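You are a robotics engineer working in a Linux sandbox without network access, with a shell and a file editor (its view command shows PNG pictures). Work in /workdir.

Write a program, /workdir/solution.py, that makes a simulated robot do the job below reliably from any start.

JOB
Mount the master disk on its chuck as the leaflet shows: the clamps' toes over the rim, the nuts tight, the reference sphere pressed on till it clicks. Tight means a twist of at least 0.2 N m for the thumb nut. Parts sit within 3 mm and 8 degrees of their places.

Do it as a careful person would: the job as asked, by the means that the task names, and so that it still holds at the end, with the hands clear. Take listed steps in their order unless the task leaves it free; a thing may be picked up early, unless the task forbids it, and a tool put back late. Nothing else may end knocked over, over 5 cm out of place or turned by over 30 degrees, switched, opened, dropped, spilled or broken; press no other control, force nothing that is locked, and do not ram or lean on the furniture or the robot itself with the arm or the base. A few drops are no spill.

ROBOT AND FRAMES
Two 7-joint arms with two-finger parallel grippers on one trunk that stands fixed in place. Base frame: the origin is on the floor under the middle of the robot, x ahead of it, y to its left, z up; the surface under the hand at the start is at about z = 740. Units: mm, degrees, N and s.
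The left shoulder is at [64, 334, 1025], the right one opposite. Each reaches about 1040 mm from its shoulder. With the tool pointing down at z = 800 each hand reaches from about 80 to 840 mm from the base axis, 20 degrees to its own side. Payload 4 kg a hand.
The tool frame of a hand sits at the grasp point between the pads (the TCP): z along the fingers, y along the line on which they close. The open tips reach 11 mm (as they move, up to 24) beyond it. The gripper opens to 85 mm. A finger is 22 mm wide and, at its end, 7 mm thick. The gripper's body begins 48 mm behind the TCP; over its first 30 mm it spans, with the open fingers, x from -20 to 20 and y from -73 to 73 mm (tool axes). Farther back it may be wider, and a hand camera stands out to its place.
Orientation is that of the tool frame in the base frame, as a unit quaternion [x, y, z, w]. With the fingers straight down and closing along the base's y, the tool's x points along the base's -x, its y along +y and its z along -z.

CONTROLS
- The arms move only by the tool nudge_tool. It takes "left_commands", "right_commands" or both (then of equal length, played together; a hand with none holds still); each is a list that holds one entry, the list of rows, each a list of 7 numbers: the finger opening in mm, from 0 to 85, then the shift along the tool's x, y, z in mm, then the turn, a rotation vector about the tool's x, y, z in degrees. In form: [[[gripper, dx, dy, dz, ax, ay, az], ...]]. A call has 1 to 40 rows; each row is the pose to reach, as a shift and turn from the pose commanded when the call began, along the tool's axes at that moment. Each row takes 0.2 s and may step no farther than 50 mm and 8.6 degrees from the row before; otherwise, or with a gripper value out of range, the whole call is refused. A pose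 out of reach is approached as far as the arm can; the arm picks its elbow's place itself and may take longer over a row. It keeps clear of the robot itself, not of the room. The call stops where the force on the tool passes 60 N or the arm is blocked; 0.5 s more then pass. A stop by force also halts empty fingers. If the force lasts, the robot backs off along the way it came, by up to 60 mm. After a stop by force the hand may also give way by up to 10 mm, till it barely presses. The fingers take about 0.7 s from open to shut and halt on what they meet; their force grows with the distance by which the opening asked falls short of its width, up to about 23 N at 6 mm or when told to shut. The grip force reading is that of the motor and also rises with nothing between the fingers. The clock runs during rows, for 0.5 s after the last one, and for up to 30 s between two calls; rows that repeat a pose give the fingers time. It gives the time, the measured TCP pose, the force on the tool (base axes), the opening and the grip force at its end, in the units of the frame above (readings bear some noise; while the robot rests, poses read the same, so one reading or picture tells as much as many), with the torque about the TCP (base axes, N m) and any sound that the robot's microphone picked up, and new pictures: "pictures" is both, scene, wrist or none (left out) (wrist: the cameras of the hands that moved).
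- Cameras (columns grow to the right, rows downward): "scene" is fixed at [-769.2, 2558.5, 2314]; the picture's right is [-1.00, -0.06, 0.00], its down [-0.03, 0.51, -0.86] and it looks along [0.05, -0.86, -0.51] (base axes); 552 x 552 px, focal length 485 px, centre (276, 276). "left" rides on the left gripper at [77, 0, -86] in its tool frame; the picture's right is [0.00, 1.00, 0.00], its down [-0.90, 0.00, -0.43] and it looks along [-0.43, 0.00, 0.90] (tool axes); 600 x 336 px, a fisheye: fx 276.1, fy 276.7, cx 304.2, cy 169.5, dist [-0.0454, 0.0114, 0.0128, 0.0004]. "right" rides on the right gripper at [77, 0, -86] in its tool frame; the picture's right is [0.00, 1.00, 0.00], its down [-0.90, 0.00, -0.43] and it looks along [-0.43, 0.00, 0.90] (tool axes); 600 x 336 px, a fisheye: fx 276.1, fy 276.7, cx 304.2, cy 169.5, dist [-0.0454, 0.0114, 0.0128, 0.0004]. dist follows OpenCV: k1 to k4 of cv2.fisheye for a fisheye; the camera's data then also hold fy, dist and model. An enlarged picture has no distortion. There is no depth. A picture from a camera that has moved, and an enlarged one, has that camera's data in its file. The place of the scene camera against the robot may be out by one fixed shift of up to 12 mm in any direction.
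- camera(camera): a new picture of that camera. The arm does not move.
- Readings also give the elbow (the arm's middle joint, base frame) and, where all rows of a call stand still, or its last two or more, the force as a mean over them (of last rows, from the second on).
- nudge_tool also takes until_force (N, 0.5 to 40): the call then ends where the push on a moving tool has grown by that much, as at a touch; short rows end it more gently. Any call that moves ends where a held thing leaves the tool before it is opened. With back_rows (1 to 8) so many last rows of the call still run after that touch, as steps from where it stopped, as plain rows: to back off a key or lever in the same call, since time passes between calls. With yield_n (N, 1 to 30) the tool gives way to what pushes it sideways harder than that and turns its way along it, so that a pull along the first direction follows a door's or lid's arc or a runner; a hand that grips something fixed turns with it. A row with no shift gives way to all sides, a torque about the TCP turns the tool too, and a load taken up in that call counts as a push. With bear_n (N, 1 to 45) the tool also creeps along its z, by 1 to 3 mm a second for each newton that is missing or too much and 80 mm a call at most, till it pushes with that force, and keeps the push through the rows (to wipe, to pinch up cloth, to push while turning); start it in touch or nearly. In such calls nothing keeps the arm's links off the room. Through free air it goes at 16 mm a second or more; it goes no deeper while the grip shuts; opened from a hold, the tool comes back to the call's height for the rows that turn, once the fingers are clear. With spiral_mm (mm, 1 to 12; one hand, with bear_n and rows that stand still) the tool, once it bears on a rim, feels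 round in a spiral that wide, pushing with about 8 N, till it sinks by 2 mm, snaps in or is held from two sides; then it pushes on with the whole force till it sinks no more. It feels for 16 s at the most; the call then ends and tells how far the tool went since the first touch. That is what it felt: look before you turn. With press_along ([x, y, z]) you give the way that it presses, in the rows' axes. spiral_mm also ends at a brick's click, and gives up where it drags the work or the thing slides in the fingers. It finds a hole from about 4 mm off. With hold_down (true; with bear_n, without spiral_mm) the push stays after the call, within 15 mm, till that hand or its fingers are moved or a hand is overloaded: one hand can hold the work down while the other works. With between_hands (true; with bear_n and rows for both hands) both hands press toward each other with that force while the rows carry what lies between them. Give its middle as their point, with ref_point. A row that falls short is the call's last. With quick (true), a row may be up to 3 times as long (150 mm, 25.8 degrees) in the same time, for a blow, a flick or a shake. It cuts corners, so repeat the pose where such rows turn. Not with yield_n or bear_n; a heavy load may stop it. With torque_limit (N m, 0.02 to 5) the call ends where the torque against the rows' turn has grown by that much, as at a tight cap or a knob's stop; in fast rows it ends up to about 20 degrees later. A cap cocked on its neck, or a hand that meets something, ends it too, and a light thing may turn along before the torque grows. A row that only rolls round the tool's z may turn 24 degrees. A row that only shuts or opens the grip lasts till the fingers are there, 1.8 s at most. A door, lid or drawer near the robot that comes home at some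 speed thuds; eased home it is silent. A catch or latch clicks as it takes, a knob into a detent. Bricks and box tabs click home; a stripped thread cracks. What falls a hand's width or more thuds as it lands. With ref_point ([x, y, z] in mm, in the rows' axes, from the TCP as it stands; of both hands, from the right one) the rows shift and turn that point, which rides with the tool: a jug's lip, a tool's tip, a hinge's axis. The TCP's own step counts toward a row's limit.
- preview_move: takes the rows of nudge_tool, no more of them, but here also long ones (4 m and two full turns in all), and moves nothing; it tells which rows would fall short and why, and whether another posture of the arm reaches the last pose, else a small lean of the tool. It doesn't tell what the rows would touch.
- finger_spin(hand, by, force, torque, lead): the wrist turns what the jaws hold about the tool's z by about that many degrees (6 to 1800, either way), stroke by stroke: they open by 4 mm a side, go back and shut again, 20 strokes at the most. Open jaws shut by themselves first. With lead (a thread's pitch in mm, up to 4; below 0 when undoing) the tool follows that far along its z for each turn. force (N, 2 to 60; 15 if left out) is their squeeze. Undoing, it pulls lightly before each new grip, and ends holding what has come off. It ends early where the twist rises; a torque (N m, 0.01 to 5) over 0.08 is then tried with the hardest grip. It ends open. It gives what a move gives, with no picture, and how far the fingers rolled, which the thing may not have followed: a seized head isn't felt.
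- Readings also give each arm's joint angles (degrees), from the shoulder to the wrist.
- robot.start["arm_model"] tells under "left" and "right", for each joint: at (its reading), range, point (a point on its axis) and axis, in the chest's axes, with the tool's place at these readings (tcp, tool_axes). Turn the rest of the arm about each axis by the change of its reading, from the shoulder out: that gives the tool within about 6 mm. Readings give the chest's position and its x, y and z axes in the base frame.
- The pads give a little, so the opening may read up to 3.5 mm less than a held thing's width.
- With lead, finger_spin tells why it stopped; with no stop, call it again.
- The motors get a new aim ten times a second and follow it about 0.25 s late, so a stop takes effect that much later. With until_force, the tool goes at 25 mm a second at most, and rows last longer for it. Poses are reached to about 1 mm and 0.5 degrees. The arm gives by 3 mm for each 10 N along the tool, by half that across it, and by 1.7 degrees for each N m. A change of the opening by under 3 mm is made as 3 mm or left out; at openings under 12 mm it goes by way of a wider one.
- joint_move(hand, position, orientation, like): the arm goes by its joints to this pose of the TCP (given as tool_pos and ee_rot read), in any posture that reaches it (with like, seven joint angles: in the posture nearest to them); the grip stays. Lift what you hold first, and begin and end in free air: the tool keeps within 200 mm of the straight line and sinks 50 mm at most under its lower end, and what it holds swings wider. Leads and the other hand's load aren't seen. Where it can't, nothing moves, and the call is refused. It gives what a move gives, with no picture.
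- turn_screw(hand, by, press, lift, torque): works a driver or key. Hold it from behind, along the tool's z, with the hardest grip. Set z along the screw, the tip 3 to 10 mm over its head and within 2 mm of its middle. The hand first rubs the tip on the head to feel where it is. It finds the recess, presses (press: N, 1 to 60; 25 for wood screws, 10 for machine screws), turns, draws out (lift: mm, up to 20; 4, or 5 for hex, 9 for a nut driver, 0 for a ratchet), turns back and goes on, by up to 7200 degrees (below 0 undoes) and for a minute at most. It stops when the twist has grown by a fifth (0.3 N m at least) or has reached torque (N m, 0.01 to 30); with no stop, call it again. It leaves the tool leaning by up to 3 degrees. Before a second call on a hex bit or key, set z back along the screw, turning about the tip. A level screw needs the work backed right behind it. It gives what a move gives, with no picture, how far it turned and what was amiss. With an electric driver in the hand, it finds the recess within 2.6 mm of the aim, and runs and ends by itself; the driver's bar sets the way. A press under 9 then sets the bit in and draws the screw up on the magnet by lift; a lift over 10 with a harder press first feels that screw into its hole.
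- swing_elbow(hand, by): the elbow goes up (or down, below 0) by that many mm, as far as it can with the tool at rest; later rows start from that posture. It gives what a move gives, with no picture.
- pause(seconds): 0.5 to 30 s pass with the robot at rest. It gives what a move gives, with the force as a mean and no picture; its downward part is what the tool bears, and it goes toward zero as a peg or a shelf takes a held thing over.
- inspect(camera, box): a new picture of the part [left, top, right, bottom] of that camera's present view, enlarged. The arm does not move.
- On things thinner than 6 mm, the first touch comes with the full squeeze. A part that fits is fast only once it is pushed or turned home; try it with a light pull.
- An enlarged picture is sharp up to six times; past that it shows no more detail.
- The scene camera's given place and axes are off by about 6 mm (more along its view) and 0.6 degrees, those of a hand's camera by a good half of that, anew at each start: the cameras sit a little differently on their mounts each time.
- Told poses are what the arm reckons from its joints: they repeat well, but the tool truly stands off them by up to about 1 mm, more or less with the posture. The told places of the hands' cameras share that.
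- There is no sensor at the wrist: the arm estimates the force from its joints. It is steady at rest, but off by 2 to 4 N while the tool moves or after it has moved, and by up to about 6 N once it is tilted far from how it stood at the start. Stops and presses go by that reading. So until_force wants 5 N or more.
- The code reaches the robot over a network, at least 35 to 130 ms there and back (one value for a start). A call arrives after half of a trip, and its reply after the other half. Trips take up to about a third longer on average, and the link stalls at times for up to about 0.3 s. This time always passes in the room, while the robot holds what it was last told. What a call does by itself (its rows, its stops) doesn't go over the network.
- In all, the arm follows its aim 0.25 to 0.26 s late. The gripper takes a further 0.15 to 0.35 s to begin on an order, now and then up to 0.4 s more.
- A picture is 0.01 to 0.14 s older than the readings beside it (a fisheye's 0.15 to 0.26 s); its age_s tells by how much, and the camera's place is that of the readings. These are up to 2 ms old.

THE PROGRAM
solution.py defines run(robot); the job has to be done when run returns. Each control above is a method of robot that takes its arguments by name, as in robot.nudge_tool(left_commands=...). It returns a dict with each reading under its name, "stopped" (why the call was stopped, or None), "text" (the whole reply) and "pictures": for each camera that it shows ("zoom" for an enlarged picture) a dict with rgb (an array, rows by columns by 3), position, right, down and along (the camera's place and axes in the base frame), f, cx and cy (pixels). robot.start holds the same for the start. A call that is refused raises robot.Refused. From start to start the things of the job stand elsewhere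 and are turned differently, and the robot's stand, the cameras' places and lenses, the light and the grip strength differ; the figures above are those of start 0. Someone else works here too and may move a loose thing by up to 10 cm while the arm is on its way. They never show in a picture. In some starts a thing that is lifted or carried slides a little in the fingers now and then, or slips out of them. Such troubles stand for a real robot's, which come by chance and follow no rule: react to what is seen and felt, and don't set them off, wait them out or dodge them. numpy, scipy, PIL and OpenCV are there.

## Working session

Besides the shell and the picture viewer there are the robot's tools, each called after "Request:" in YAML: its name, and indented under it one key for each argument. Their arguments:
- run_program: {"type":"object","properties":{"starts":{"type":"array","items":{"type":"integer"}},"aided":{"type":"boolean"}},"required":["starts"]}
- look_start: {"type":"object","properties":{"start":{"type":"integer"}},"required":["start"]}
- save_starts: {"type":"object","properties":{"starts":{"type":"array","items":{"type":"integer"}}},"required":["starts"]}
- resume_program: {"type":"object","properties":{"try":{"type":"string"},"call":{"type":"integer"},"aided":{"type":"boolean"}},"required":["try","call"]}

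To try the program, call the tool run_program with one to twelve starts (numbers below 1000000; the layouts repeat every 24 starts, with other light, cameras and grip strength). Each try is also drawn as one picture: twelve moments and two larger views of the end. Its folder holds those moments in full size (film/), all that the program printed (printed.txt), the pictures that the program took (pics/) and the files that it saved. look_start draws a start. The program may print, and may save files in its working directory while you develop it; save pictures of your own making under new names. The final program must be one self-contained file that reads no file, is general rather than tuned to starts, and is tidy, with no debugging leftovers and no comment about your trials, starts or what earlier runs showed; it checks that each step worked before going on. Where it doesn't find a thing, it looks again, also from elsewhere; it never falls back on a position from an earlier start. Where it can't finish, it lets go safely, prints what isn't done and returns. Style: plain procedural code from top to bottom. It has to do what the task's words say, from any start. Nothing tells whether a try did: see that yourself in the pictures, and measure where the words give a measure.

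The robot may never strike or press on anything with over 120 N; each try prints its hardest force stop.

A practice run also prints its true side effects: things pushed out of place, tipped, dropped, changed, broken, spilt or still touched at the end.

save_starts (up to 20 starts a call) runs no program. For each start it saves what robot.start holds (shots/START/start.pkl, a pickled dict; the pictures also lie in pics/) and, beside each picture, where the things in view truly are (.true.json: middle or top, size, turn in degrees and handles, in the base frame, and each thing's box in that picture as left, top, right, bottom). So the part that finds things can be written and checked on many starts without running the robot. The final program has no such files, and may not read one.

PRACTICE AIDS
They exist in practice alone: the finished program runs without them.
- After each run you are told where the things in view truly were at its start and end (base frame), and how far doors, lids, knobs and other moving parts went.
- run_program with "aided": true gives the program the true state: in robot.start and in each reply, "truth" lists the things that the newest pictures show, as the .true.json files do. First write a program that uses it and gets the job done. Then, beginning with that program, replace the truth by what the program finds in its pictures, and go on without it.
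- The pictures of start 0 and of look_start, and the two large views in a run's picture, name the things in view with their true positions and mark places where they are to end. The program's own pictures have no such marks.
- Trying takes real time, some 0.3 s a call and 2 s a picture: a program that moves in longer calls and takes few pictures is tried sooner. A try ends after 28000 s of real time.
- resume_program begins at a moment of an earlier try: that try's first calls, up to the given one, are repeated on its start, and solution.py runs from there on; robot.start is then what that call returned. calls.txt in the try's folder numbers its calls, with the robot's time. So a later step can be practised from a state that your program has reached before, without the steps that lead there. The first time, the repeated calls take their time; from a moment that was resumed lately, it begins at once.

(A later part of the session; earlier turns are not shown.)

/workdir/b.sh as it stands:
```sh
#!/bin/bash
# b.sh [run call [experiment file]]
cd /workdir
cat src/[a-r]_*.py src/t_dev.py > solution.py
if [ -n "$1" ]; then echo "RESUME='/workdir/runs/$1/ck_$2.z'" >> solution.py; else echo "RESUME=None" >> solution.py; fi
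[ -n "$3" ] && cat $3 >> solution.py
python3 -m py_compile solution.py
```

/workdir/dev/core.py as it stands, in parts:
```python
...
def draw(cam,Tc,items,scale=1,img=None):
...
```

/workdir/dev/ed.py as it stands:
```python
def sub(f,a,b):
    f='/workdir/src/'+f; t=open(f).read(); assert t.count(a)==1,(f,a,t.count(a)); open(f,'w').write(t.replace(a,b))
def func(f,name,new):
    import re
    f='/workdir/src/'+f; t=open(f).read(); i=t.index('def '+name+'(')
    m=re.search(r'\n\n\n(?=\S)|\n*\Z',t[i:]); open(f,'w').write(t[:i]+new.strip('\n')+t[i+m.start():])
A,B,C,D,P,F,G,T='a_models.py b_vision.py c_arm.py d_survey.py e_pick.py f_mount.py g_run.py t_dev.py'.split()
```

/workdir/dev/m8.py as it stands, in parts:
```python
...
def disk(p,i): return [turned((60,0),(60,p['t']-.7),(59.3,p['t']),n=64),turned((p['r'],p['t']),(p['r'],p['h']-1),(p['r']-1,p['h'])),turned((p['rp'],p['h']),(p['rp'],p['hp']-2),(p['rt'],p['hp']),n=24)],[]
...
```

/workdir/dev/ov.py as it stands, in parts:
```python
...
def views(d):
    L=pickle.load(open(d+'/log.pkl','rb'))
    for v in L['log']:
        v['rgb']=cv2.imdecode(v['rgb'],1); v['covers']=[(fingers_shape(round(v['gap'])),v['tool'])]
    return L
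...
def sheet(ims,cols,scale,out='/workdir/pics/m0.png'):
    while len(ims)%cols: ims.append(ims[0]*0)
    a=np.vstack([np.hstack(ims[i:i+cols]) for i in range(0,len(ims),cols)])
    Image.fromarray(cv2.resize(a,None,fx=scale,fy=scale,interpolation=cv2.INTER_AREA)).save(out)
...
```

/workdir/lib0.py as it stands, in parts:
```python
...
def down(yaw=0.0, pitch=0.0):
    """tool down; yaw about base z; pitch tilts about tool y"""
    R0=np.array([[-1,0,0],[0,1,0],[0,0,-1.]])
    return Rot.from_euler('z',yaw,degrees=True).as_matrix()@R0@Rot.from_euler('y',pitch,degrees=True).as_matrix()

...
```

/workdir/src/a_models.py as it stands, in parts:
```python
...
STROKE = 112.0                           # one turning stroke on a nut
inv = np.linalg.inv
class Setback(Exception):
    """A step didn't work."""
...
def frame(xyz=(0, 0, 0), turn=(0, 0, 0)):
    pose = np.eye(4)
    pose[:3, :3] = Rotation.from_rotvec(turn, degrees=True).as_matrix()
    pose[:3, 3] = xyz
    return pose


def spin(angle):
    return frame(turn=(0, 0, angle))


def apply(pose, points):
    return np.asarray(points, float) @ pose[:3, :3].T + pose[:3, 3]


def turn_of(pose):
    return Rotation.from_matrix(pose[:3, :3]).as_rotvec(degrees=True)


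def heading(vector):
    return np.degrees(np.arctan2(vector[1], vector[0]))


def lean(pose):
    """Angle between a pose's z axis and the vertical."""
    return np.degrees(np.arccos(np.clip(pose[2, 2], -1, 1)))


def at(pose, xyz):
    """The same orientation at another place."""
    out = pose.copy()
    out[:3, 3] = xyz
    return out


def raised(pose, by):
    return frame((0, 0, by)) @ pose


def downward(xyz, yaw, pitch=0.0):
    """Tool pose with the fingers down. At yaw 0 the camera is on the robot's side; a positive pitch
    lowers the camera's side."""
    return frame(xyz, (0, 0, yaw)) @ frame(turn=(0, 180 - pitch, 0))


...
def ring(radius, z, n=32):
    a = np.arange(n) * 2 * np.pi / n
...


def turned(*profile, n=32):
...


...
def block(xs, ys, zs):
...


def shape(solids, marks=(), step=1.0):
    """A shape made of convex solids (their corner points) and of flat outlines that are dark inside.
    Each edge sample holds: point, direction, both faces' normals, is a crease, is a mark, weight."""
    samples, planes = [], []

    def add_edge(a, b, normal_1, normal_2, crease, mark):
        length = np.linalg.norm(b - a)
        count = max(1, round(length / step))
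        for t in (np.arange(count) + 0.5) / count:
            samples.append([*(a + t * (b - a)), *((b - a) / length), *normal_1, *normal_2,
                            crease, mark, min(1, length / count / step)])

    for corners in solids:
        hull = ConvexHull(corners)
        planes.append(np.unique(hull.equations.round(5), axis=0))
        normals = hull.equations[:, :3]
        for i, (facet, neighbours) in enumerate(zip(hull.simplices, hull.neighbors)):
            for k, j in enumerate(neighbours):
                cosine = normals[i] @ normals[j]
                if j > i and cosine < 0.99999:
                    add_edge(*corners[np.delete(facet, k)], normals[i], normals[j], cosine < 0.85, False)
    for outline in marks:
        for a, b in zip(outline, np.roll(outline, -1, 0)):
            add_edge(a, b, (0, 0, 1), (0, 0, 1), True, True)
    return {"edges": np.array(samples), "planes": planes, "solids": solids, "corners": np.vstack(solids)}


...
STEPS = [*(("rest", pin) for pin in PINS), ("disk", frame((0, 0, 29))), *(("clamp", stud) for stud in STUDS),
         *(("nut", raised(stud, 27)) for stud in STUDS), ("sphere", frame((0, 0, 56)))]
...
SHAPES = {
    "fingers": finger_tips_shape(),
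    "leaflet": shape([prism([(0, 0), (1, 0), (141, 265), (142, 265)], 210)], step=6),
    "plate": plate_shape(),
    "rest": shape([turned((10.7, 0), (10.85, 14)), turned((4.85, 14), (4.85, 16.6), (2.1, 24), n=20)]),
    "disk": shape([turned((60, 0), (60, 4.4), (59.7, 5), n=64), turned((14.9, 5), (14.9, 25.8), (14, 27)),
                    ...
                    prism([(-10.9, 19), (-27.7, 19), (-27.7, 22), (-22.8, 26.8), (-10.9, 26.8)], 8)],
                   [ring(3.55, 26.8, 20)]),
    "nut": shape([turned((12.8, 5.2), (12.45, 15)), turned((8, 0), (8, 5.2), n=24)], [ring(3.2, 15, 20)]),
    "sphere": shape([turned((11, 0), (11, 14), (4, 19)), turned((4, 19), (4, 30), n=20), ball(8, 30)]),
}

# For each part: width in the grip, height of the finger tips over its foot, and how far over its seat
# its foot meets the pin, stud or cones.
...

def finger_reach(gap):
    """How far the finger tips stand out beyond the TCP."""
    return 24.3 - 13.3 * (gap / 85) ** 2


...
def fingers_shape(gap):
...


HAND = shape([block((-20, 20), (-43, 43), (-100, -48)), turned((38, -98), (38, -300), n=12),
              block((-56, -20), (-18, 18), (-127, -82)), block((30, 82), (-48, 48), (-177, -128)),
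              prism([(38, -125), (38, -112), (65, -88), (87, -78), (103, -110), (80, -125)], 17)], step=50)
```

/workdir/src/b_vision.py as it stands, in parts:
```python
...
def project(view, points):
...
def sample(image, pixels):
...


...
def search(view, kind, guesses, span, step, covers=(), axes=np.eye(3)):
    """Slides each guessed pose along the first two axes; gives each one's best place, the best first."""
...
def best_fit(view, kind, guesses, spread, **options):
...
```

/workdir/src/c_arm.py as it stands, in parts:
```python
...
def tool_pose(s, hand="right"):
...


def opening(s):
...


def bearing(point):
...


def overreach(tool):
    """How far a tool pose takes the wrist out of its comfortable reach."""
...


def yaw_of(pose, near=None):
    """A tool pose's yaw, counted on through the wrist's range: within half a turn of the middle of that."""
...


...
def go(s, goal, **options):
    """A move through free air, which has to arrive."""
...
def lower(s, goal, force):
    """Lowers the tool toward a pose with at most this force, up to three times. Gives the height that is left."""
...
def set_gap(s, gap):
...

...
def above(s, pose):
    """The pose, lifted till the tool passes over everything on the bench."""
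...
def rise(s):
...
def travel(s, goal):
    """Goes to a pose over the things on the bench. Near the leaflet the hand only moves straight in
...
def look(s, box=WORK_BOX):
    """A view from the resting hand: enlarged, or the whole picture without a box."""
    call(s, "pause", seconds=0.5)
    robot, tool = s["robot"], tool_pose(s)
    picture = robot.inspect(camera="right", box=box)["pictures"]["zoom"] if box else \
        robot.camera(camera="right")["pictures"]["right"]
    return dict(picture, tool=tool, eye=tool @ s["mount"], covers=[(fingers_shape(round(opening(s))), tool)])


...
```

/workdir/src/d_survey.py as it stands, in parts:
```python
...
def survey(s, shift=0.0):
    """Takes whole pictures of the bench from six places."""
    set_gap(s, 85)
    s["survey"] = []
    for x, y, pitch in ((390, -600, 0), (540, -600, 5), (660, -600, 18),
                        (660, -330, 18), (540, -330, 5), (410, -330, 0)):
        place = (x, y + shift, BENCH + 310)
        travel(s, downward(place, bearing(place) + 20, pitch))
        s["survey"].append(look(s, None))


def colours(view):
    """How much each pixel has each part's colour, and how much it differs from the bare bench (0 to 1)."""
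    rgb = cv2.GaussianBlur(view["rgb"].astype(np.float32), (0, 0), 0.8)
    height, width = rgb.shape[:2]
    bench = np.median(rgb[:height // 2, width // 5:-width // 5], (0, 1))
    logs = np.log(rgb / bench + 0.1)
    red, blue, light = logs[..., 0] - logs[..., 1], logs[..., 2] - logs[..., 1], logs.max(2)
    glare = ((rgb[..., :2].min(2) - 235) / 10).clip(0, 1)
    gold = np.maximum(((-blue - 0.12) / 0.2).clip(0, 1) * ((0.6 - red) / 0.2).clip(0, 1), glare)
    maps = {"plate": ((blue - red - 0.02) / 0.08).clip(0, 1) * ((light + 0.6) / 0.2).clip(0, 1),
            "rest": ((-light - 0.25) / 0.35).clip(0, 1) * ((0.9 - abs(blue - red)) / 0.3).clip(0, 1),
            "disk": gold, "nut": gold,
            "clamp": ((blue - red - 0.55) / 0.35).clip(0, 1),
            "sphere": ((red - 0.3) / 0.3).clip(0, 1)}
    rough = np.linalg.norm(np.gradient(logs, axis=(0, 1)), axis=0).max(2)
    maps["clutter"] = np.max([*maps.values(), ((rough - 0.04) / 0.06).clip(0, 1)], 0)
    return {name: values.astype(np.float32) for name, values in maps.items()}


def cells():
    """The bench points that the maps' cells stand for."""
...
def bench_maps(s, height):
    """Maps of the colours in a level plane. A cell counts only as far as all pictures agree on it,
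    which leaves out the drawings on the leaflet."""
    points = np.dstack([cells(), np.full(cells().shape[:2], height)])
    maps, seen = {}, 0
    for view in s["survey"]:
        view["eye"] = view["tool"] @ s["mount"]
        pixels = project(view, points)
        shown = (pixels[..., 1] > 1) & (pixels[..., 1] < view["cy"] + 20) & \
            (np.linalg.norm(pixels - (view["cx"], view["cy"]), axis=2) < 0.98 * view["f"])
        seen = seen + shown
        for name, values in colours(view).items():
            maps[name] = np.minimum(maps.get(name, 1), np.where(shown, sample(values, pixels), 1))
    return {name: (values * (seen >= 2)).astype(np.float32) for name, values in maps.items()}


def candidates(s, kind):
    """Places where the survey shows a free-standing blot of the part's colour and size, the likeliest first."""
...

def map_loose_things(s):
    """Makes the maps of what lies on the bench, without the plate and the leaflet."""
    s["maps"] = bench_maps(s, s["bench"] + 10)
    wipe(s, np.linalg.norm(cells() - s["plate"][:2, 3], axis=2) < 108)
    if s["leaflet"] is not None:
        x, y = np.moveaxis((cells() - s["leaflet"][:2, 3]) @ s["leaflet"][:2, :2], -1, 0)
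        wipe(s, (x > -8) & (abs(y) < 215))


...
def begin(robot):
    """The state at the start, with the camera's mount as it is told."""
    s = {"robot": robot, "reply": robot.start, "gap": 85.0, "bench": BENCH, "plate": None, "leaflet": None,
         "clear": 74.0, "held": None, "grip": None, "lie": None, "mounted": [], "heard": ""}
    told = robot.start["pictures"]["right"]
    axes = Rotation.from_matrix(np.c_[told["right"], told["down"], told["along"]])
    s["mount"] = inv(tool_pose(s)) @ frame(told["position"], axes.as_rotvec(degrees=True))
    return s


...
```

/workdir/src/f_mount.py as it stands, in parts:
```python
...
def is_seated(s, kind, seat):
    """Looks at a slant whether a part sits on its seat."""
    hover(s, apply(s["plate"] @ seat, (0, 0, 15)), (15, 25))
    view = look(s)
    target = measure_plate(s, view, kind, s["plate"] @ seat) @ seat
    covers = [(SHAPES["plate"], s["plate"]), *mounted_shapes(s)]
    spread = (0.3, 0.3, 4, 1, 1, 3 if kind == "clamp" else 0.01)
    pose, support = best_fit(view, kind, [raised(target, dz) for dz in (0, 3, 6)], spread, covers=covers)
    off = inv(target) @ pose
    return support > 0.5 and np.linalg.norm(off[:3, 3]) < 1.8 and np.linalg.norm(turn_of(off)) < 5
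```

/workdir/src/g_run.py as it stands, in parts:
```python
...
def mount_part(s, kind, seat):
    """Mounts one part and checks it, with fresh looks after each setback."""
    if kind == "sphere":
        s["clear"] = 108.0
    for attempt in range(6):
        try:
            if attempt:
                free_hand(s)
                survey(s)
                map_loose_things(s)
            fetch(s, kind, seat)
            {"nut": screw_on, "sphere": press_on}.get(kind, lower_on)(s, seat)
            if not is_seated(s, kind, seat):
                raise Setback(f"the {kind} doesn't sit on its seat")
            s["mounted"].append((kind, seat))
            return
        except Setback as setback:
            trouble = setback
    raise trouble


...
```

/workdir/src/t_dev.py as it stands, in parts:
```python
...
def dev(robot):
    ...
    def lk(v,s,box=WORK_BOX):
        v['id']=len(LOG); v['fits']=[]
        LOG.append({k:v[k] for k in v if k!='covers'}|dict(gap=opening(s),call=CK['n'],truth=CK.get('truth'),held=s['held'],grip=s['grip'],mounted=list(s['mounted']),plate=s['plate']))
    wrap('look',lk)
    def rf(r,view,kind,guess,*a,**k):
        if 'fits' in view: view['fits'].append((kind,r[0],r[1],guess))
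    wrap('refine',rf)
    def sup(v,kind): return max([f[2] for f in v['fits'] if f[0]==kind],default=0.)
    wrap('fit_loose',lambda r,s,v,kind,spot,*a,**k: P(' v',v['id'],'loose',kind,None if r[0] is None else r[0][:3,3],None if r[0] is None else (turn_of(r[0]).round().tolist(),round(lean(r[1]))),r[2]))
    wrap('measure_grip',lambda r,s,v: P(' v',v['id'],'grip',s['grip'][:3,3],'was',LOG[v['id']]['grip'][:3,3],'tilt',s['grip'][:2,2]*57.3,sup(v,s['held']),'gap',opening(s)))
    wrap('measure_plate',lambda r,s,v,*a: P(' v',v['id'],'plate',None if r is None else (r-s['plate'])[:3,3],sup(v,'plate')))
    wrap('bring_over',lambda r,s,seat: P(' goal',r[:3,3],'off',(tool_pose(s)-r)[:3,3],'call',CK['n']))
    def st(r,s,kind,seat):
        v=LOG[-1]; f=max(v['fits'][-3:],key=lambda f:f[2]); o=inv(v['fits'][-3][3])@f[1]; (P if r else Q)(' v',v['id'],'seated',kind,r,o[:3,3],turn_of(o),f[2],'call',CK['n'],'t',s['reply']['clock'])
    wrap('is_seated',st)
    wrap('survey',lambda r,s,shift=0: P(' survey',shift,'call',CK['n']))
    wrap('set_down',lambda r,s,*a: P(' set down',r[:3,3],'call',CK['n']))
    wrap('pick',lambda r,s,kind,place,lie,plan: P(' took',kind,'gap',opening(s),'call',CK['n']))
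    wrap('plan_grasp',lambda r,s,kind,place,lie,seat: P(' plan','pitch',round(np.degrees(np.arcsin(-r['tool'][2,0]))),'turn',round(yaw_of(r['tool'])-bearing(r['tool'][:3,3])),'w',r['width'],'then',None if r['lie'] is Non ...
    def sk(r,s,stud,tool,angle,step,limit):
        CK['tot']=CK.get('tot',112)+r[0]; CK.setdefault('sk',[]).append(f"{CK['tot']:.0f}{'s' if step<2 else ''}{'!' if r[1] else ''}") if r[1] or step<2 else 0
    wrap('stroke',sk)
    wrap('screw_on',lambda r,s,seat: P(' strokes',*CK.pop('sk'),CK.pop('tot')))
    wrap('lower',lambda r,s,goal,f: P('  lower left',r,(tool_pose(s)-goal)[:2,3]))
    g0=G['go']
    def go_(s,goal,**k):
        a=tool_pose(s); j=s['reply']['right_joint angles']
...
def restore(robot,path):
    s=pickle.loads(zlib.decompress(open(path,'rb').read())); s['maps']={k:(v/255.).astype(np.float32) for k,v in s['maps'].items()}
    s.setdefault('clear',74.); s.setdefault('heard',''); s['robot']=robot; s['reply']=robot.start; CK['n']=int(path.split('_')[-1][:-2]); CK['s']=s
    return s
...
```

View /workdir/pics/m0.png

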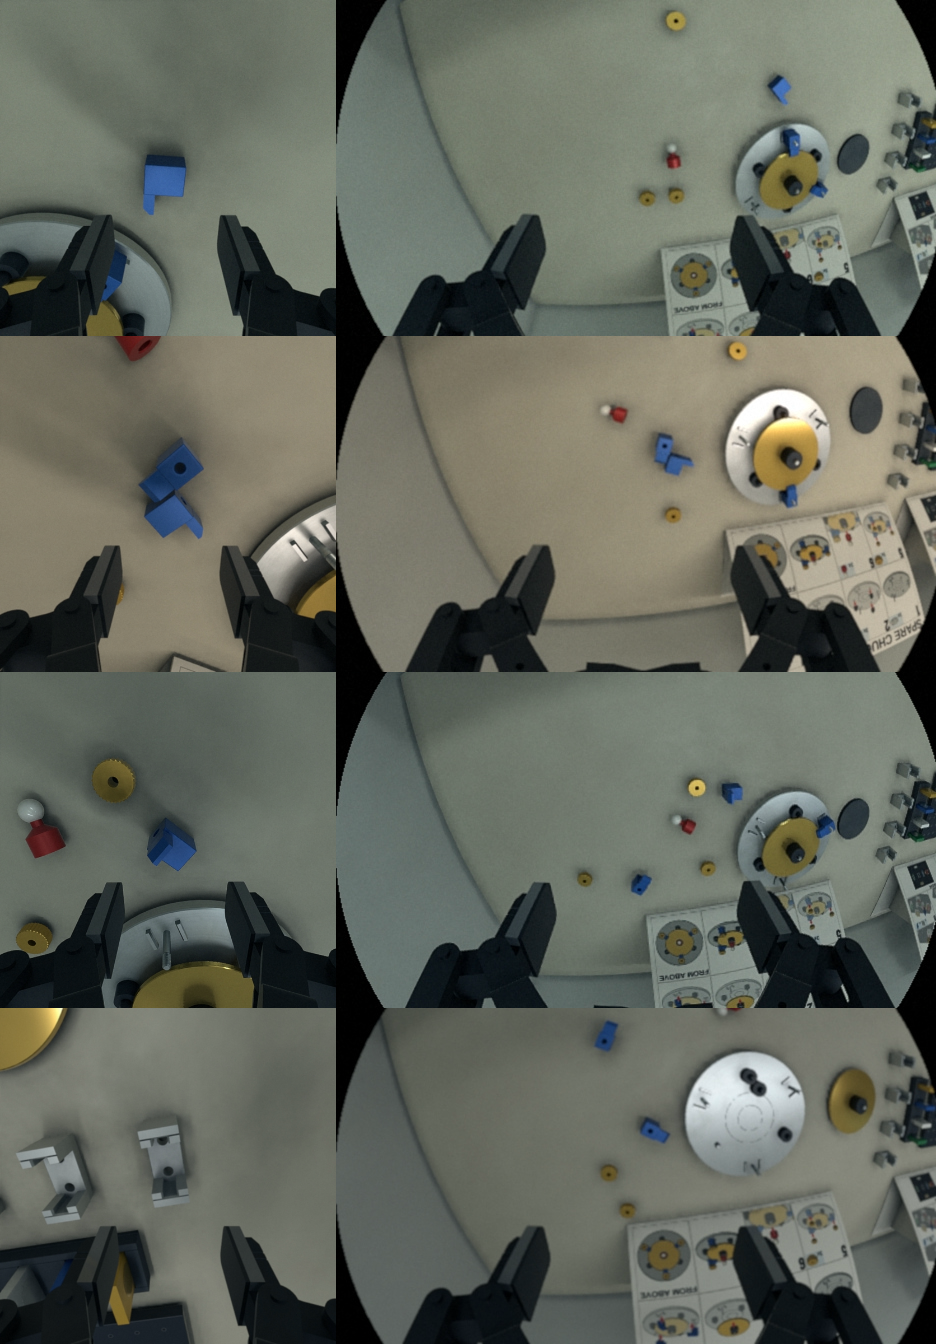

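```bash
cd /workdir; grep -h "loose disk" runs/023_start*/log.txt | cut -c1-90 | head -8; cp -r src src_023; cat > dev/e1.py <<'E'
exec(open('/workdir/dev/ed.py').read())
t=open('/workdir/src/'+A).read()
i=t.index('# For each part: width in the grip'); j=t.index('def finger_reach')
t=t[:i]+'''# For each part: width in the grip, heights over its foot of the finger tips and of the middle of its hold,
# how far over its seat its foot meets the pin, stud or cones, and the ways it may lie (tilt, spin).
PARTS = {
    "rest": {"width": 22, "tips": 3.0, "hold": 7, "entry": 9, "lies": [(0, 0), (90, 0), (131, 0)]},
    "disk": {"width": 30, "tips": 8.5, "hold": 16, "entry": 10, "lies": [(0, 0)]},
    "clamp": {"width": 20, "tips": 8.5, "hold": 18, "entry": 35,
              "lies": [(0, 0), (90, 0), (90, 90), (90, 270), (48.5, 180), (180, 0)]},
    "nut": {"width": 26, "tips": 4.0, "hold": 10, "entry": 8, "lies": [(0, 0), (47, 0), (90, 0), (180, 0)]},
    "sphere": {"width": 22, "tips": 5.5, "hold": 7, "entry": 8, "lies": [(0, 0), (100, 0)]},
}


def resting(kind, turn):
    """A part's pose with this orientation, lying on the plane z = 0 with its hold over the origin."""
    turn = at(turn, 0)
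    return at(turn, (*-turn[:2, 2] * PARTS[kind]["hold"], -apply(turn, SHAPES[kind]["corners"])[:, 2].min()))


def hold_point(kind, pose):
    return apply(pose, (0, 0, PARTS[kind]["hold"]))


def near_outline(kind, pose, spots, margin):
    """Which spots lie under a part, or within a margin of it."""
    sides = ConvexHull(apply(pose, SHAPES[kind]["corners"])[:, :2]).equations
    return (spots @ sides[:, :2].T + sides[:, 2]).max(-1) < margin


'''+t[j:]
open('/workdir/src/'+A,'w').write(t)
sub(A,'''            add_edge(a, b, (0, 0, 1), (0, 0, 1), True, True)''','''            add_edge(a, b, *[(0, 0, 1 if a[2] > 0 else -1)] * 2, True, True)''')
sub(A,'''[ring(3.55, 26.8, 20)]''','''[ring(3.55, 26.8, 20), ring(3.55, 0, 20)[::-1]]''')
sub(A,'''    "nut": shape([turned((12.8, 5.2), (12.45, 15)), turned((8, 0), (8, 5.2), n=24)], [ring(3.2, 15, 20)]),''',
'''    "nut": shape([turned((12.8, 5.2), (12.45, 15)), turned((8, 0), (8, 5.2), n=24)],
                 [ring(3.2, 15, 20), ring(3.2, 0, 20)[::-1]]),''')

# ---- survey
sub(D,'''        s["survey"].append(look(s, None))
''','''        view = look(s, None)
        height, width = view["rgb"].shape[:2]
        view["bare"] = s["bare"] = np.median(view["rgb"][:height // 2, width // 5:-width // 5], (0, 1))
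        s["survey"].append(view)
    s["fresh"] = True
''')
sub(D,'''    height, width = rgb.shape[:2]
    bench = np.median(rgb[:height // 2, width // 5:-width // 5], (0, 1))
    logs = np.log(rgb / bench + 0.1)''','''    logs = np.log(rgb / view["bare"] + 0.1)''')
sub(C,'''    return dict(picture, tool=tool, eye=tool @ s["mount"], covers=[(fingers_shape(round(opening(s))), tool)])''',
'''    return dict(picture, tool=tool, eye=tool @ s["mount"], bare=s["bare"],
                covers=[(fingers_shape(round(opening(s))), tool)])''')
sub(D,'''"mounted": [], "heard": ""}''','''"mounted": [], "heard": "", "bare": None,
         "bumps": []}''')
sub(D,'''Maps of the colours in a level plane.''','''Maps of the colours at a height.''')
func(D,'wipe','''
def surface(s, spots):
    """Height of what a loose part lies on at these spots: the bench, the plate or the mounted disk."""
    radius = np.linalg.norm(spots - s["plate"][:2, 3], axis=-1)
    return s["bench"] + 15 * (radius < 100) + 19 * (radius < 60) * any(kind == "disk" for kind, _ in s["mounted"])


def wipe(s, where, spare=None):
    for name, values in s["maps"].items():
        if name != spare:
            values[where] = 0
''')
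func(D,'map_loose_things','''
def map_loose_things(s, sought=None):
    """Makes the maps of what lies on the bench. On the plate they show only the colour of a sought part."""
    s["maps"] = bench_maps(s, surface(s, cells()) + 10)
    wipe(s, np.linalg.norm(cells() - s["plate"][:2, 3], axis=2) < 108, spare=sought)
    for kind, seat in s["mounted"]:
        if kind == sought or (kind, sought) == ("disk", "nut"):
            wipe(s, near_outline(kind, s["plate"] @ seat, cells(), 4), spare="clutter")
    if s["leaflet"] is not None:
        x, y = np.moveaxis((cells() - s["leaflet"][:2, 3]) @ s["leaflet"][:2, :2], -1, 0)
        wipe(s, (x > -8) & (abs(y) < 215))
''')
E
python3 dev/e1.py
cat > src/e_pick.py <<'E'
# ---------------------------------------------------------------- picking up
# A loose part's pose is its place, a frame on the surface under its hold, times its lie in that.

def mounted_shapes(s):
    return [(SHAPES[kind], s["plate"] @ seat) for kind, seat in s["mounted"]]


def chuck_shapes(s):
    return [(SHAPES["plate"], s["plate"]), *mounted_shapes(s)]


def leaflet_points(s):
    if s["leaflet"] is None:
        return np.zeros((0, 3))
    return apply(s["leaflet"], [(0.53 * z, y, z) for z in range(0, 266, 5) for y in range(-210, 211, 6)])


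def obstacles(s, kind=None, pose=None):
    """Points on everything that the hand must not touch, but for the part that it is to take."""
    spots = cells()[s["maps"]["clutter"] > 0.5]
    if kind:
        spots = spots[~near_outline(kind, pose, spots, 7)]
    points = [np.c_[spots, np.full(len(spots), s["bench"] + height)] for height in (8, 27)]
    points += [apply(place, thing["edges"][::3, :3]) for thing, place in chuck_shapes(s)]
    return np.vstack([*points, leaflet_points(s), *s["bumps"]])


def clearance(tool, gap, points):
    """How far the hand at this pose stays from the points."""
    local = apply(inv(tool), points)
    local = local[np.linalg.norm(local[:, :2], axis=1) < 125]
    return min((local @ planes[:, :3].T + planes[:, 3]).max(1).min(initial=50)
               for planes in fingers_shape(round(gap))["planes"] + HAND["planes"])


def rating(tool, gap, points):
    """Rates a tool pose by its clearance, and by how well the arm and the wrist reach it. 0 is the best."""
    turn, room = yaw_of(tool) - bearing(tool[:3, 3]), clearance(tool, gap, points)
    return min(room - 8, 0) + 4 * min(room - 1, 0) - 1.5 * max(overreach(tool), overreach(raised(tool, 65))) - \
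        3 * (not 15 < turn < 335) - 0.004 * abs(turn - 50)


def place_and_lie(kind, pose):
    """Splits a loose part's pose. A part that isn't upright has its top toward the place's x."""
    if lean(pose) < (30 if kind == "disk" else 3):
        return pose, np.eye(4)
    lie = resting(kind, spin(-heading(pose[:3, 2] if lean(pose) < 177 else -pose[:3, 0])) @ pose)
    return pose @ inv(lie), lie


def is_round(kind, lie):
    return kind != "clamp" and not 1 < lean(lie) < 179


def span(kind, lie, yaw):
    """Where the fingers meet a part with the tool at this yaw: the middle, the width, and a penalty
    unless they meet it at its sides."""
    axis = spin(yaw)[:3, 1] @ lie[:3, :3]
    if abs(axis[1]) > 0.99 if kind == "clamp" else abs(axis[2]) < 0.1:
        return np.zeros(3), PARTS[kind]["width"], 0
    along = apply(lie, SHAPES[kind]["corners"]) @ spin(yaw)[:3, 1]
    return spin(yaw)[:3, 1] * (along.min() + along.max()) / 2, np.ptp(along), 4 if abs(axis).max() > 0.98 else 14


def grasp(spot, yaw, pitch, width):
    """Tool pose that has the shut finger tips down to a spot. Leaning pads have their lower corner on it."""
    tool = downward((0, 0, 0), yaw, pitch)
    off_centre = np.clip(pitch / 5, -6, 6)
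    height = 5 + (6 - abs(off_centre)) * abs(np.sin(np.radians(pitch)))
    return spot @ at(tool, (0, 0, height) - apply(tool, (off_centre, 0, finger_reach(width) - 5)))


def righting_grasp(kind, place, lie):
    """Tool pose that takes a lying part so that a swing of the wrist stands it up, or lays it down if it
    is upside down. Gives the part's lie after that swing, too."""
    swing = lean(lie) if lean(lie) < 105 else lean(lie) - 90
    pitch, after = min(45, swing / 2), resting(kind, frame(turn=(0, -swing, 0)) @ lie)
    pinch = hold_point(kind, np.eye(4))
    for pose, angle in ((lie, pitch), (after, swing - pitch)):
        pinch += pose[2, :3] * max(0, 7.7 + 6 * np.sin(np.radians(angle)) - apply(pose, pinch)[2])
    middle, width, _ = span(kind, lie, 180)
    tool = downward(apply(lie, pinch) + middle, 180, pitch)
    return place @ tool @ frame((0, 0, 5 - finger_reach(width))), after


def holding_pose(kind, grip, seat):
    """Tool pose that has a part on a seat. A round part is turned as suits the wrist."""
    tool = seat @ inv(grip)
    if kind == "clamp":
        return tool
    turn = 180 + STROKE / 2 if kind == "nut" else 50
    return seat @ spin(bearing(seat[:3, 3]) + turn - yaw_of(tool)) @ inv(grip)


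def seat_rating(s, kind, grip, seat):
    """Rates a grip by how well the hand can mount the part with it."""
    seat = s["plate"] @ seat
    tools = [holding_pose(kind, grip, seat)]
    if kind == "nut":
        tools.append(seat @ spin(-STROKE) @ inv(seat) @ tools[0])
    return min(rating(tool, 40, leaflet_points(s)) for tool in tools)


def plan_grasp(s, kind, pose, seat):
    """The best way to take a part. Its "lie" tells how the part has to be set down next, or is None if
    it can be mounted in this grip."""
    (place, lie), points, plans = place_and_lie(kind, pose), obstacles(s, kind, pose), []
    upright = lean(lie) < 1
    for yaw in range(0, 360, 15):
        middle, width, penalty = span(kind, lie, yaw)
        for pitch in (0, 10, -10, 18, -18, 28, -28, 40, -40, -50):
            for lift in (0, 6) if kind == "clamp" else (0,):
                tips = lift + (PARTS[kind]["tips"] if upright else 3)
                tool = grasp(place @ frame(middle + (0, 0, tips)), yaw, pitch, width)
                if overreach(tool) > 25:
                    continue
                score = rating(tool, width + 10, points) - abs(pitch) / 6 - lift / 2 - penalty
                plans.append((score - 7, tool, width, lie))
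                if upright and penalty == 0 and abs(pitch) < 20:
                    plans.append((score + seat_rating(s, kind, inv(tool) @ pose, seat), tool, width, None))
    (tool, after), (_, width, penalty) = righting_grasp(kind, place, lie), span(kind, lie, 180)
    if not upright and penalty < 10 and abs(yaw_of(tool) - bearing(place[:3, 3]) - 90) < 30 and place[0, 3] > 400:
        plans.append((rating(tool, width + 10, points), tool, width, after))
    if not plans:
        raise Setback(f"the {kind} is out of reach")
    return dict(zip(("score", "tool", "width", "lie"), max(plans, key=lambda plan: plan[0])), pose=pose)


def is_loose_part(s, view, kind, pose):
    """Whether a fitted shape has the part's colour, and isn't a part that is mounted already."""
    body = SHAPES[kind]["solids"][0]
    pixels = project(view, apply(pose, 0.6 * body + 0.4 * body.mean(0)))
    return sample(colours(view)[kind], pixels[None]).mean() > 0.3 and \
        all(np.linalg.norm(hold_point(kind, pose) - hold_point(kind, s["plate"] @ seat)) > 14
            for other, seat in s["mounted"] if other == kind)


def fit_guesses(s, view, kind, guesses, step=1.25, count=3):
    """Fits a loose part near the guessed poses, tilted or at another height only if that fits clearly better."""
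    covers = chuck_shapes(s)
    guesses = search(view, kind, guesses, 15, step, covers)[:count]
    pose, support = best_fit(view, kind, guesses, (4, 4, 0.4, 0.3, 0.3, 8), covers=covers, reaches=(6, 4, 3, 2, 2))
    if support < 0.75:
        free = best_fit(view, kind, guesses, (4, 4, 4, 9, 9, 9), covers=covers, reaches=(20, 14, 8, 5, 3, 2, 2))
        if free[1] - 0.1 > support:
            pose, support = free[0], free[1] - 0.1
    return (pose, support) if support > 0 and is_loose_part(s, view, kind, pose) else (None, 0.0)


def fit_loose(s, view, kind, spot):
    """Finds a part near a spot: as it may lie on a level surface, else in any pose. Gives pose and support."""
    heights = set(surface(s, spot + ring(14, 0, 8)[:, :2]))
    if kind == "disk":
        heights = {height + lift for height in heights for lift in (0, 4, 9, 15)}
    fits = []
    for tilt, turn in PARTS[kind]["lies"]:
        lie = resting(kind, frame(turn=(0, tilt, 0)) @ spin(turn))
        for height in heights:
            yaws = [0] if is_round(kind, lie) else range(0, 360, 10)
            fits.append(fit_guesses(s, view, kind, [frame((*spot, height), (0, 0, yaw)) @ lie for yaw in yaws]))
        if kind != "nut" and max(support for _, support in fits) > 0.8:
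            break
    if 0 < max(support for _, support in fits) < 0.6:
        turns = Rotation.random(500, random_state=0).as_rotvec(degrees=True)
        if kind == "disk":
            turns = turns[:150] * (0.15, 0.15, 0)
        guesses = [frame((*spot, min(heights) + 2)) @ resting(kind, frame(turn=turn)) for turn in turns]
        fits.append(fit_guesses(s, view, kind, guesses, 2.5, 12))
    return max(fits, key=lambda fit: fit[1])


def hover(s, point, pitches=(0, 12, 24, 36, 45)):
    """Points the hand at a point from above, leaning no more than it has to."""
    points, poses = leaflet_points(s), []
    for pitch in pitches:
        for turn in (50, 20, 90, 310):
            pose = downward(point, bearing(point) + turn, pitch)
            poses.append(pose @ frame((0, 0, (above(s, pose) - pose)[2, 3] / pose[2, 2])))
    travel(s, max(poses, key=lambda pose: min(clearance(pose, 50, points), 15) - overreach(pose)))


def look_again(s, kind, shift=0.0):
    survey(s, shift)
    map_loose_things(s, kind)
    set_gap(s, 50)


def find_part(s, kind, seat, known):
    """Finds a loose part and plans its grasp, looking afresh where it isn't at the expected place.
    A part that has fallen on the plate comes first."""
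    for shift in (None, 40, -40, 0):
        if shift is not None:
            look_again(s, kind, shift)
        plans = []
        for spot in known + sorted(candidates(s, kind), key=lambda spot: -surface(s, spot)):
            hover(s, np.r_[spot, surface(s, spot) + 10])
            pose, support = fit_loose(s, look(s), kind, spot)
            if support > 0.35:
                plans.append(plan_grasp(s, kind, pose, seat))
                plans[-1]["score"] += 100 * min(support - 0.6, 0) + surface(s, pose[:2, 3]) - s["bench"]
                if plans[-1]["score"] > -22:
                    break
            elif not s["fresh"]:
                break
        if plans:
            return max(plans, key=lambda plan: plan["score"])
    raise Setback(f"no {kind} is to be seen")


def pick(s, kind, plan):
    """Takes a part as planned, after a last look from close by, and lifts it."""
    travel(s, above(s, plan["tool"]))
    pose, support = fit_guesses(s, look(s), kind, [plan["pose"]])
    if support < 0.3 or np.linalg.norm((inv(plan["pose"]) @ pose - np.eye(4))[:3] * (20, 20, 20, 1)) > 9:
        raise Setback(f"the {kind} isn't where it was")
    tool, (place, lie) = pose @ inv(plan["pose"]) @ plan["tool"], place_and_lie(kind, pose)
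    set_gap(s, plan["width"] + 10)
    go(s, frame(place[:3, 2] * max(30, apply(lie, SHAPES[kind]["corners"])[:, 2].max())) @ tool, step=15)
    if lower(s, raised(tool, 3), 10) > 0:
        s["bumps"].append(apply(tool, block((-5, 5), np.array([-1, 1]) * (plan["width"] / 2 + 8), (15,))))
        raise Setback(f"the fingers met something above the {kind}")
    set_gap(s, 0)
    if opening(s) < 10 or (plan["lie"] is None and not -4.5 < opening(s) - plan["width"] < 2):
        set_gap(s, plan["width"] + 10)
        raise Setback(f"the fingers didn't close on the {kind}")
    s["held"], s["grip"], s["lie"] = kind, inv(tool_pose(s)) @ pose, lie if plan["lie"] is None else plan["lie"]
    s["grip"][1, 3] = (inv(tool) @ pose)[1, 3]
    wipe(s, near_outline(kind, pose, cells(), 8))
    s["fresh"], s["bumps"] = False, []
    rise(s)


def free_place(s):
    """The place on the bench that leaves most room to set the held part down and to take it again."""
    kind, lie, points = s["held"], s["lie"], obstacles(s)
    spots = np.array([(x, y) for x in range(420, 641, 20) for y in range(-700, -199, 20)])
    spots = spots[surface(s, spots) == s["bench"]]
    room = KDTree(points[:, :2]).query(spots)[0] - (45 if kind == "disk" else 0)
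    merits = np.minimum(room, 100) - np.linalg.norm(spots - (500, -560), axis=1) / 10
    any_turn = is_round(kind, lie) and lean(lie) < 1 and lean(s["grip"]) > 135
    options = []
    for i in np.argsort(-merits)[:30:3]:
        for turn in range(0, 360, 45) if any_turn else (-90, -75, -105):
            place = frame((*spots[i], s["bench"]), (0, 0, bearing(spots[i]) + turn))
            tools = [place @ lie @ inv(s["grip"])] + ([righting_grasp(kind, place, lie)[0]] if lean(lie) > 1 else [])
            options.append((min(rating(tool, 60, points) for tool in tools) + merits[i] / 10, place))
    return max(options, key=lambda option: option[0])[1]


def let_go(s):
    s["held"] = None
    set_gap(s, opening(s) + 12)
    rise(s)


def set_down(s):
    """Sets the held part down at a free place, and gives that."""
    place = free_place(s)
    goal = place @ s["lie"] @ inv(s["grip"])
    travel(s, raised(goal, 18))
    lower(s, goal, 6)
    let_go(s)
    return place


def fetch(s, kind, seat):
    """Ends with a part in a grip that can mount it. A part that isn't upright, or that the hand
    reaches badly, is first moved to a free place and stood up there."""
    known = []
    for _ in range(8):
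        set_gap(s, 50)
        plan = find_part(s, kind, seat, known)
        pick(s, kind, plan)
        if plan["lie"] is None:
            return
        known = [set_down(s)[:2, 3]]
    raise Setback(f"the {kind} can't be taken upright")


E
python3 - <<'E'
exec(open('/workdir/dev/ed.py').read())
sub(G,'''                survey(s)
                map_loose_things(s)
''','''                look_again(s, kind)
''')
sub(F,'''    covers = [(SHAPES["plate"], s["plate"]), *mounted_shapes(s)]
    spread''','''    covers = chuck_shapes(s)
    spread''')
sub(T,'''None if r[0] is None else (turn_of(r[0]).round().tolist(),round(lean(r[1]))),r[2]))''','''None if r[0] is None else (round(lean(r[0])),r[0][2,:3].round(2).tolist()),r[1],'spot',spot))''')
sub(T,'''lambda r,s,kind,place,lie,plan: P(' took',''','''lambda r,s,kind,plan: P(' took',''')
sub(T,'''lambda r,s,kind,place,lie,seat: P(' plan',''','''lambda r,s,kind,pose,seat: P(' plan',''')
sub(T,'''s.setdefault('heard','');''','''s.setdefault('heard',''); s.setdefault('bumps',[]); s.setdefault('fresh',False); s.setdefault('bare',np.array([125.,128,115]));''')
E
./b.sh; cat > dev/q2.py <<'E'
# offline: new fit_loose on logged hover views
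exec(open('/workdir/dev/ov.py').read().split("if __name__")[0])
import time
def state(L,v): return dict(plate=v['plate'],bench=L['bench'],mounted=v['mounted'],mount=L['mount'],leaflet=L['leaflet'],bumps=[])
def bare(v):
    h,w=v['rgb'].shape[:2]; return np.median(v['rgb'][:h//2,w//5:-w//5],(0,1))
if __name__=='__main__':
  ims=[]
  for r,i,kind,spot in (('0',42,'clamp',(578,-382)),('5',48,'clamp',(618,-562)),('6',38,'clamp',(617,-473)),('1',26,'rest',(500,-95)),('1',19,'rest',(417,-294)),('0',35,'clamp',(547,-427))):
    L=views('/workdir/runs/023_start'+r); v=L['log'][i]; v['bare']=bare(L['log'][5]); s=state(L,v)
    t=time.time(); p,sup=fit_loose(s,v,kind,np.array(spot,float))
    print(r,i,kind,None if p is None else (p[:3,3],lean(p),p[2,:3]),round(sup,2),round(time.time()-t,1))
    ims.append(cv2.resize(draw(v,[(kind,p)]),(600,600)))
  sheet(ims,3,.6)
  L=views('/workdir/runs/023_start1'); s=state(L,L['log'][21]); s['survey']=[dict(v,bare=bare(v)) for v in L['log'][20:26]]
  map_loose_things(s,'rest'); print(candidates(s,'rest'))
E
python3 dev/q2.py
```

```text
 v 22 loose disk [785.75, -154.38, 743.68] ([-2.0, 4.0, 0.0], 0) 0.85
 v 23 loose disk [785.95, -154.36, 743.67] ([-2.0, 5.0, 0.0], 0) 0.85
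 v 22 loose disk [651.88, -202.15, 745.48] ([-0.0, 0.0, -0.0], 0) 0.79
 v 23 loose disk [651.85, -202.5, 745.7] ([-0.0, 0.0, 0.0], 0) 0.81
 v 30 loose disk [735.14, -157.87, 743.81] ([-2.0, 5.0, -0.0], 0) 0.91
 v 31 loose disk [735.29, -158.24, 743.3] ([-2.0, 4.0, 0.0], 0) 0.92
 v 30 loose disk [526.7, -217.37, 747.2] ([-0.0, -0.0, 0.0], 0) 0.89
 v 31 loose disk [526.61, -217.65, 747.2] ([-0.0, 0.0, -0.0], 0) 0.87
0 42 clamp (array([ 560.78, -380.76,  749.83]), np.float64(89.98383869066346), array([ 0., -1.,  0.])) 0.96 7.6
5 48 clamp (array([ 629.83, -569.24,  749.3 ]), np.float64(90.01433032130727), array([ 0.,  1., -0.])) 0.74 11.7
6 38 clamp (array([ 618.64, -460.66,  750.84]), np.float64(90.08582236243761), array([-1., -0., -0.])) 0.9 3.1
1 26 rest None 0.0 2.3
1 19 rest (array([ 416.85, -294.36,  740.24]), np.float64(0.024927693765874035), array([0., 0., 1.])) 0.91 0.3
0 35 clamp (array([ 543.71, -427.52,  740.09]), np.float64(0.009537386911429082), array([-0.,  0.,  1.])) 0.88 1.8
[array([ 550., -434.]), array([500., -78.]), array([716., -76.]), array([572., -80.])]
```

View /workdir/pics/m0.png

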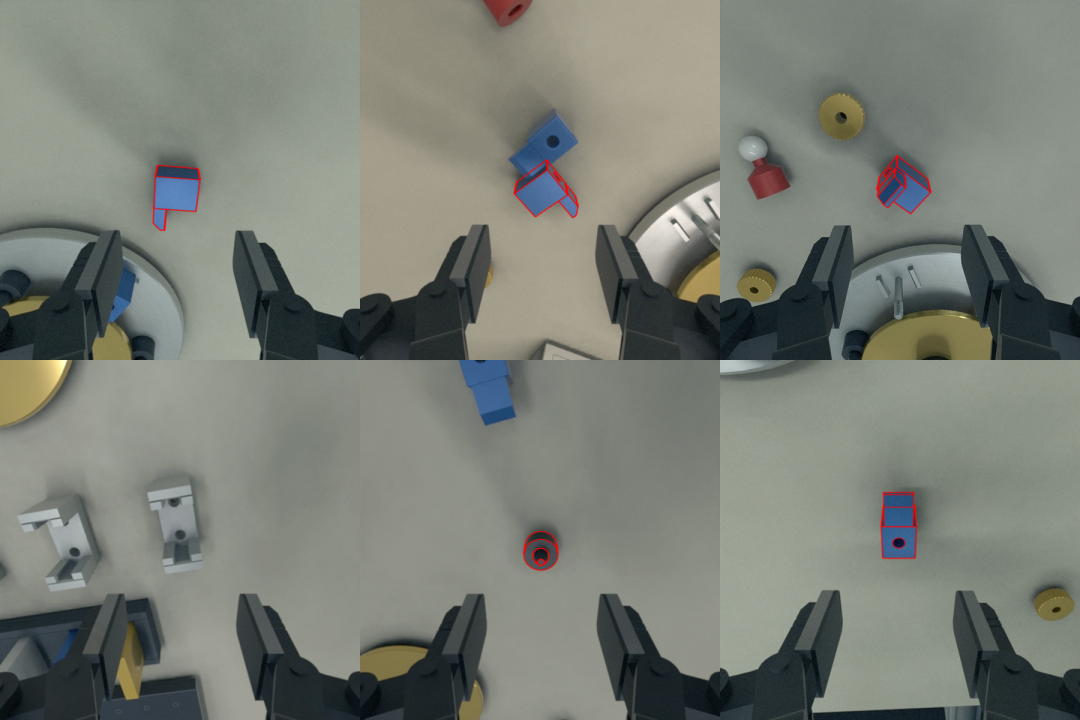

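```bash
cd /workdir; python3 - <<'E'
exec(open('/workdir/dev/ed.py').read())
sub(P,'for lift in (0, 4, 9, 15)}','for lift in (0, 6, 14)}')
E
cat > dev/x2.py <<'E'
def experiment(s):
    s['gap']=50.; k0=STEPS[len(s['mounted'])][0]; look_again(s,k0)
    for kind,seat in STEPS[len(s['mounted']):]:
        if kind!=k0: break
        mount_part(s,kind,seat)
E
ls runs/023_start{1,5,6}/ck*; ./b.sh 023_start0 180 dev/x2.py
```

```text
runs/023_start1/ck_32.z
runs/023_start1/ck_59.z
runs/023_start1/ck_83.z
runs/023_start5/ck_105.z
runs/023_start5/ck_130.z
runs/023_start5/ck_221.z
runs/023_start5/ck_301.z
runs/023_start5/ck_32.z
runs/023_start5/ck_57.z
runs/023_start5/ck_81.z
runs/023_start6/ck_107.z
runs/023_start6/ck_132.z
runs/023_start6/ck_156.z
runs/023_start6/ck_238.z
runs/023_start6/ck_32.z
runs/023_start6/ck_58.z
runs/023_start6/ck_83.z
```

Request:
resume_program:
  try: "023_start0"
  call: 193
  aided: true

```text
start 0: the program ran to its end; ended at 602 s after 142 calls; force stops 0; side effects: none; picture: runs/025_start0/film.png
truly, at the start (base frame, mm): chuck plate middle [731.0, -366.0, 765.0], turned 96.0 degrees; disk rest middle [471.0, -362.0, 752.0], turned 180.0 degrees; disk rest middle [642.0, -191.0, 752.0], turned -172.0 degrees; disk rest middle [602.0, -222.0, 752.0], turned -175.0 degrees; master disk middle [787.0, -154.0, 762.0], turned -88.0 degrees; toe clamp middle [552.0, -428.0, 753.0], turned 175.0 degrees; toe clamp middle [572.0, -347.0, 753.0], turned 171.0 degrees; toe clamp middle [558.0, -622.0, 753.0], turned 25.0 degrees; thumb nut middle [739.0, -618.0, 747.0], turned -13.0 degrees; thumb nut middle [463.0, -540.0, 747.0], turned 152.0 degrees; thumb nut middle [742.0, -569.0, 747.0], turned 70.0 degrees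; reference sphere middle [662.0, -568.0, 750.0], turned -178.0 degrees; slotted holder middle [600.0, -50.0, 757.0], turned -90.0 degrees; gold flat middle [648.0, 35.0, 768.0], turned -90.0 degrees; slotted holder middle [670.0, -50.0, 757.0], turned -90.0 degrees; blue lens middle [686.0, 35.0, 768.0], turned -90.0 degrees
truly, at the end (base frame, mm): chuck plate middle [731.0, -366.0, 765.0], turned 96.0 degrees; disk rest middle [797.0, -359.0, 768.0], turned -178.0 degrees; disk rest middle [693.0, -313.0, 768.0], turned 75.0 degrees; disk rest middle [705.0, -426.0, 768.0], turned 167.0 degrees; master disk middle [731.0, -367.0, 787.0], turned -87.0 degrees; toe clamp middle [775.0, -425.0, 769.0], turned -54.0 degrees; toe clamp middle [659.0, -373.0, 769.0], turned -174.0 degrees; toe clamp middle [761.0, -300.0, 769.0], turned 66.0 degrees; thumb nut middle [739.0, -618.0, 747.0], turned -13.0 degrees; thumb nut middle [463.0, -540.0, 747.0], turned 152.0 degrees; thumb nut middle [742.0, -569.0, 747.0], turned 70.0 degrees; reference sphere middle [662.0, -568.0, 750.0], turned -178.0 degrees; leaflet middle [969.0, -400.0, 873.0], turned -90.0 degrees; disk pad middle [717.0, -192.0, 744.0], turned 89.0 degrees; slotted holder middle [740.0, -50.0, 757.0], turned -90.0 degrees; slotted holder middle [810.0, -50.0, 757.0], turned -90.0 degrees
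  ! 276 is_seated a move didn't arrive: out of reach
```

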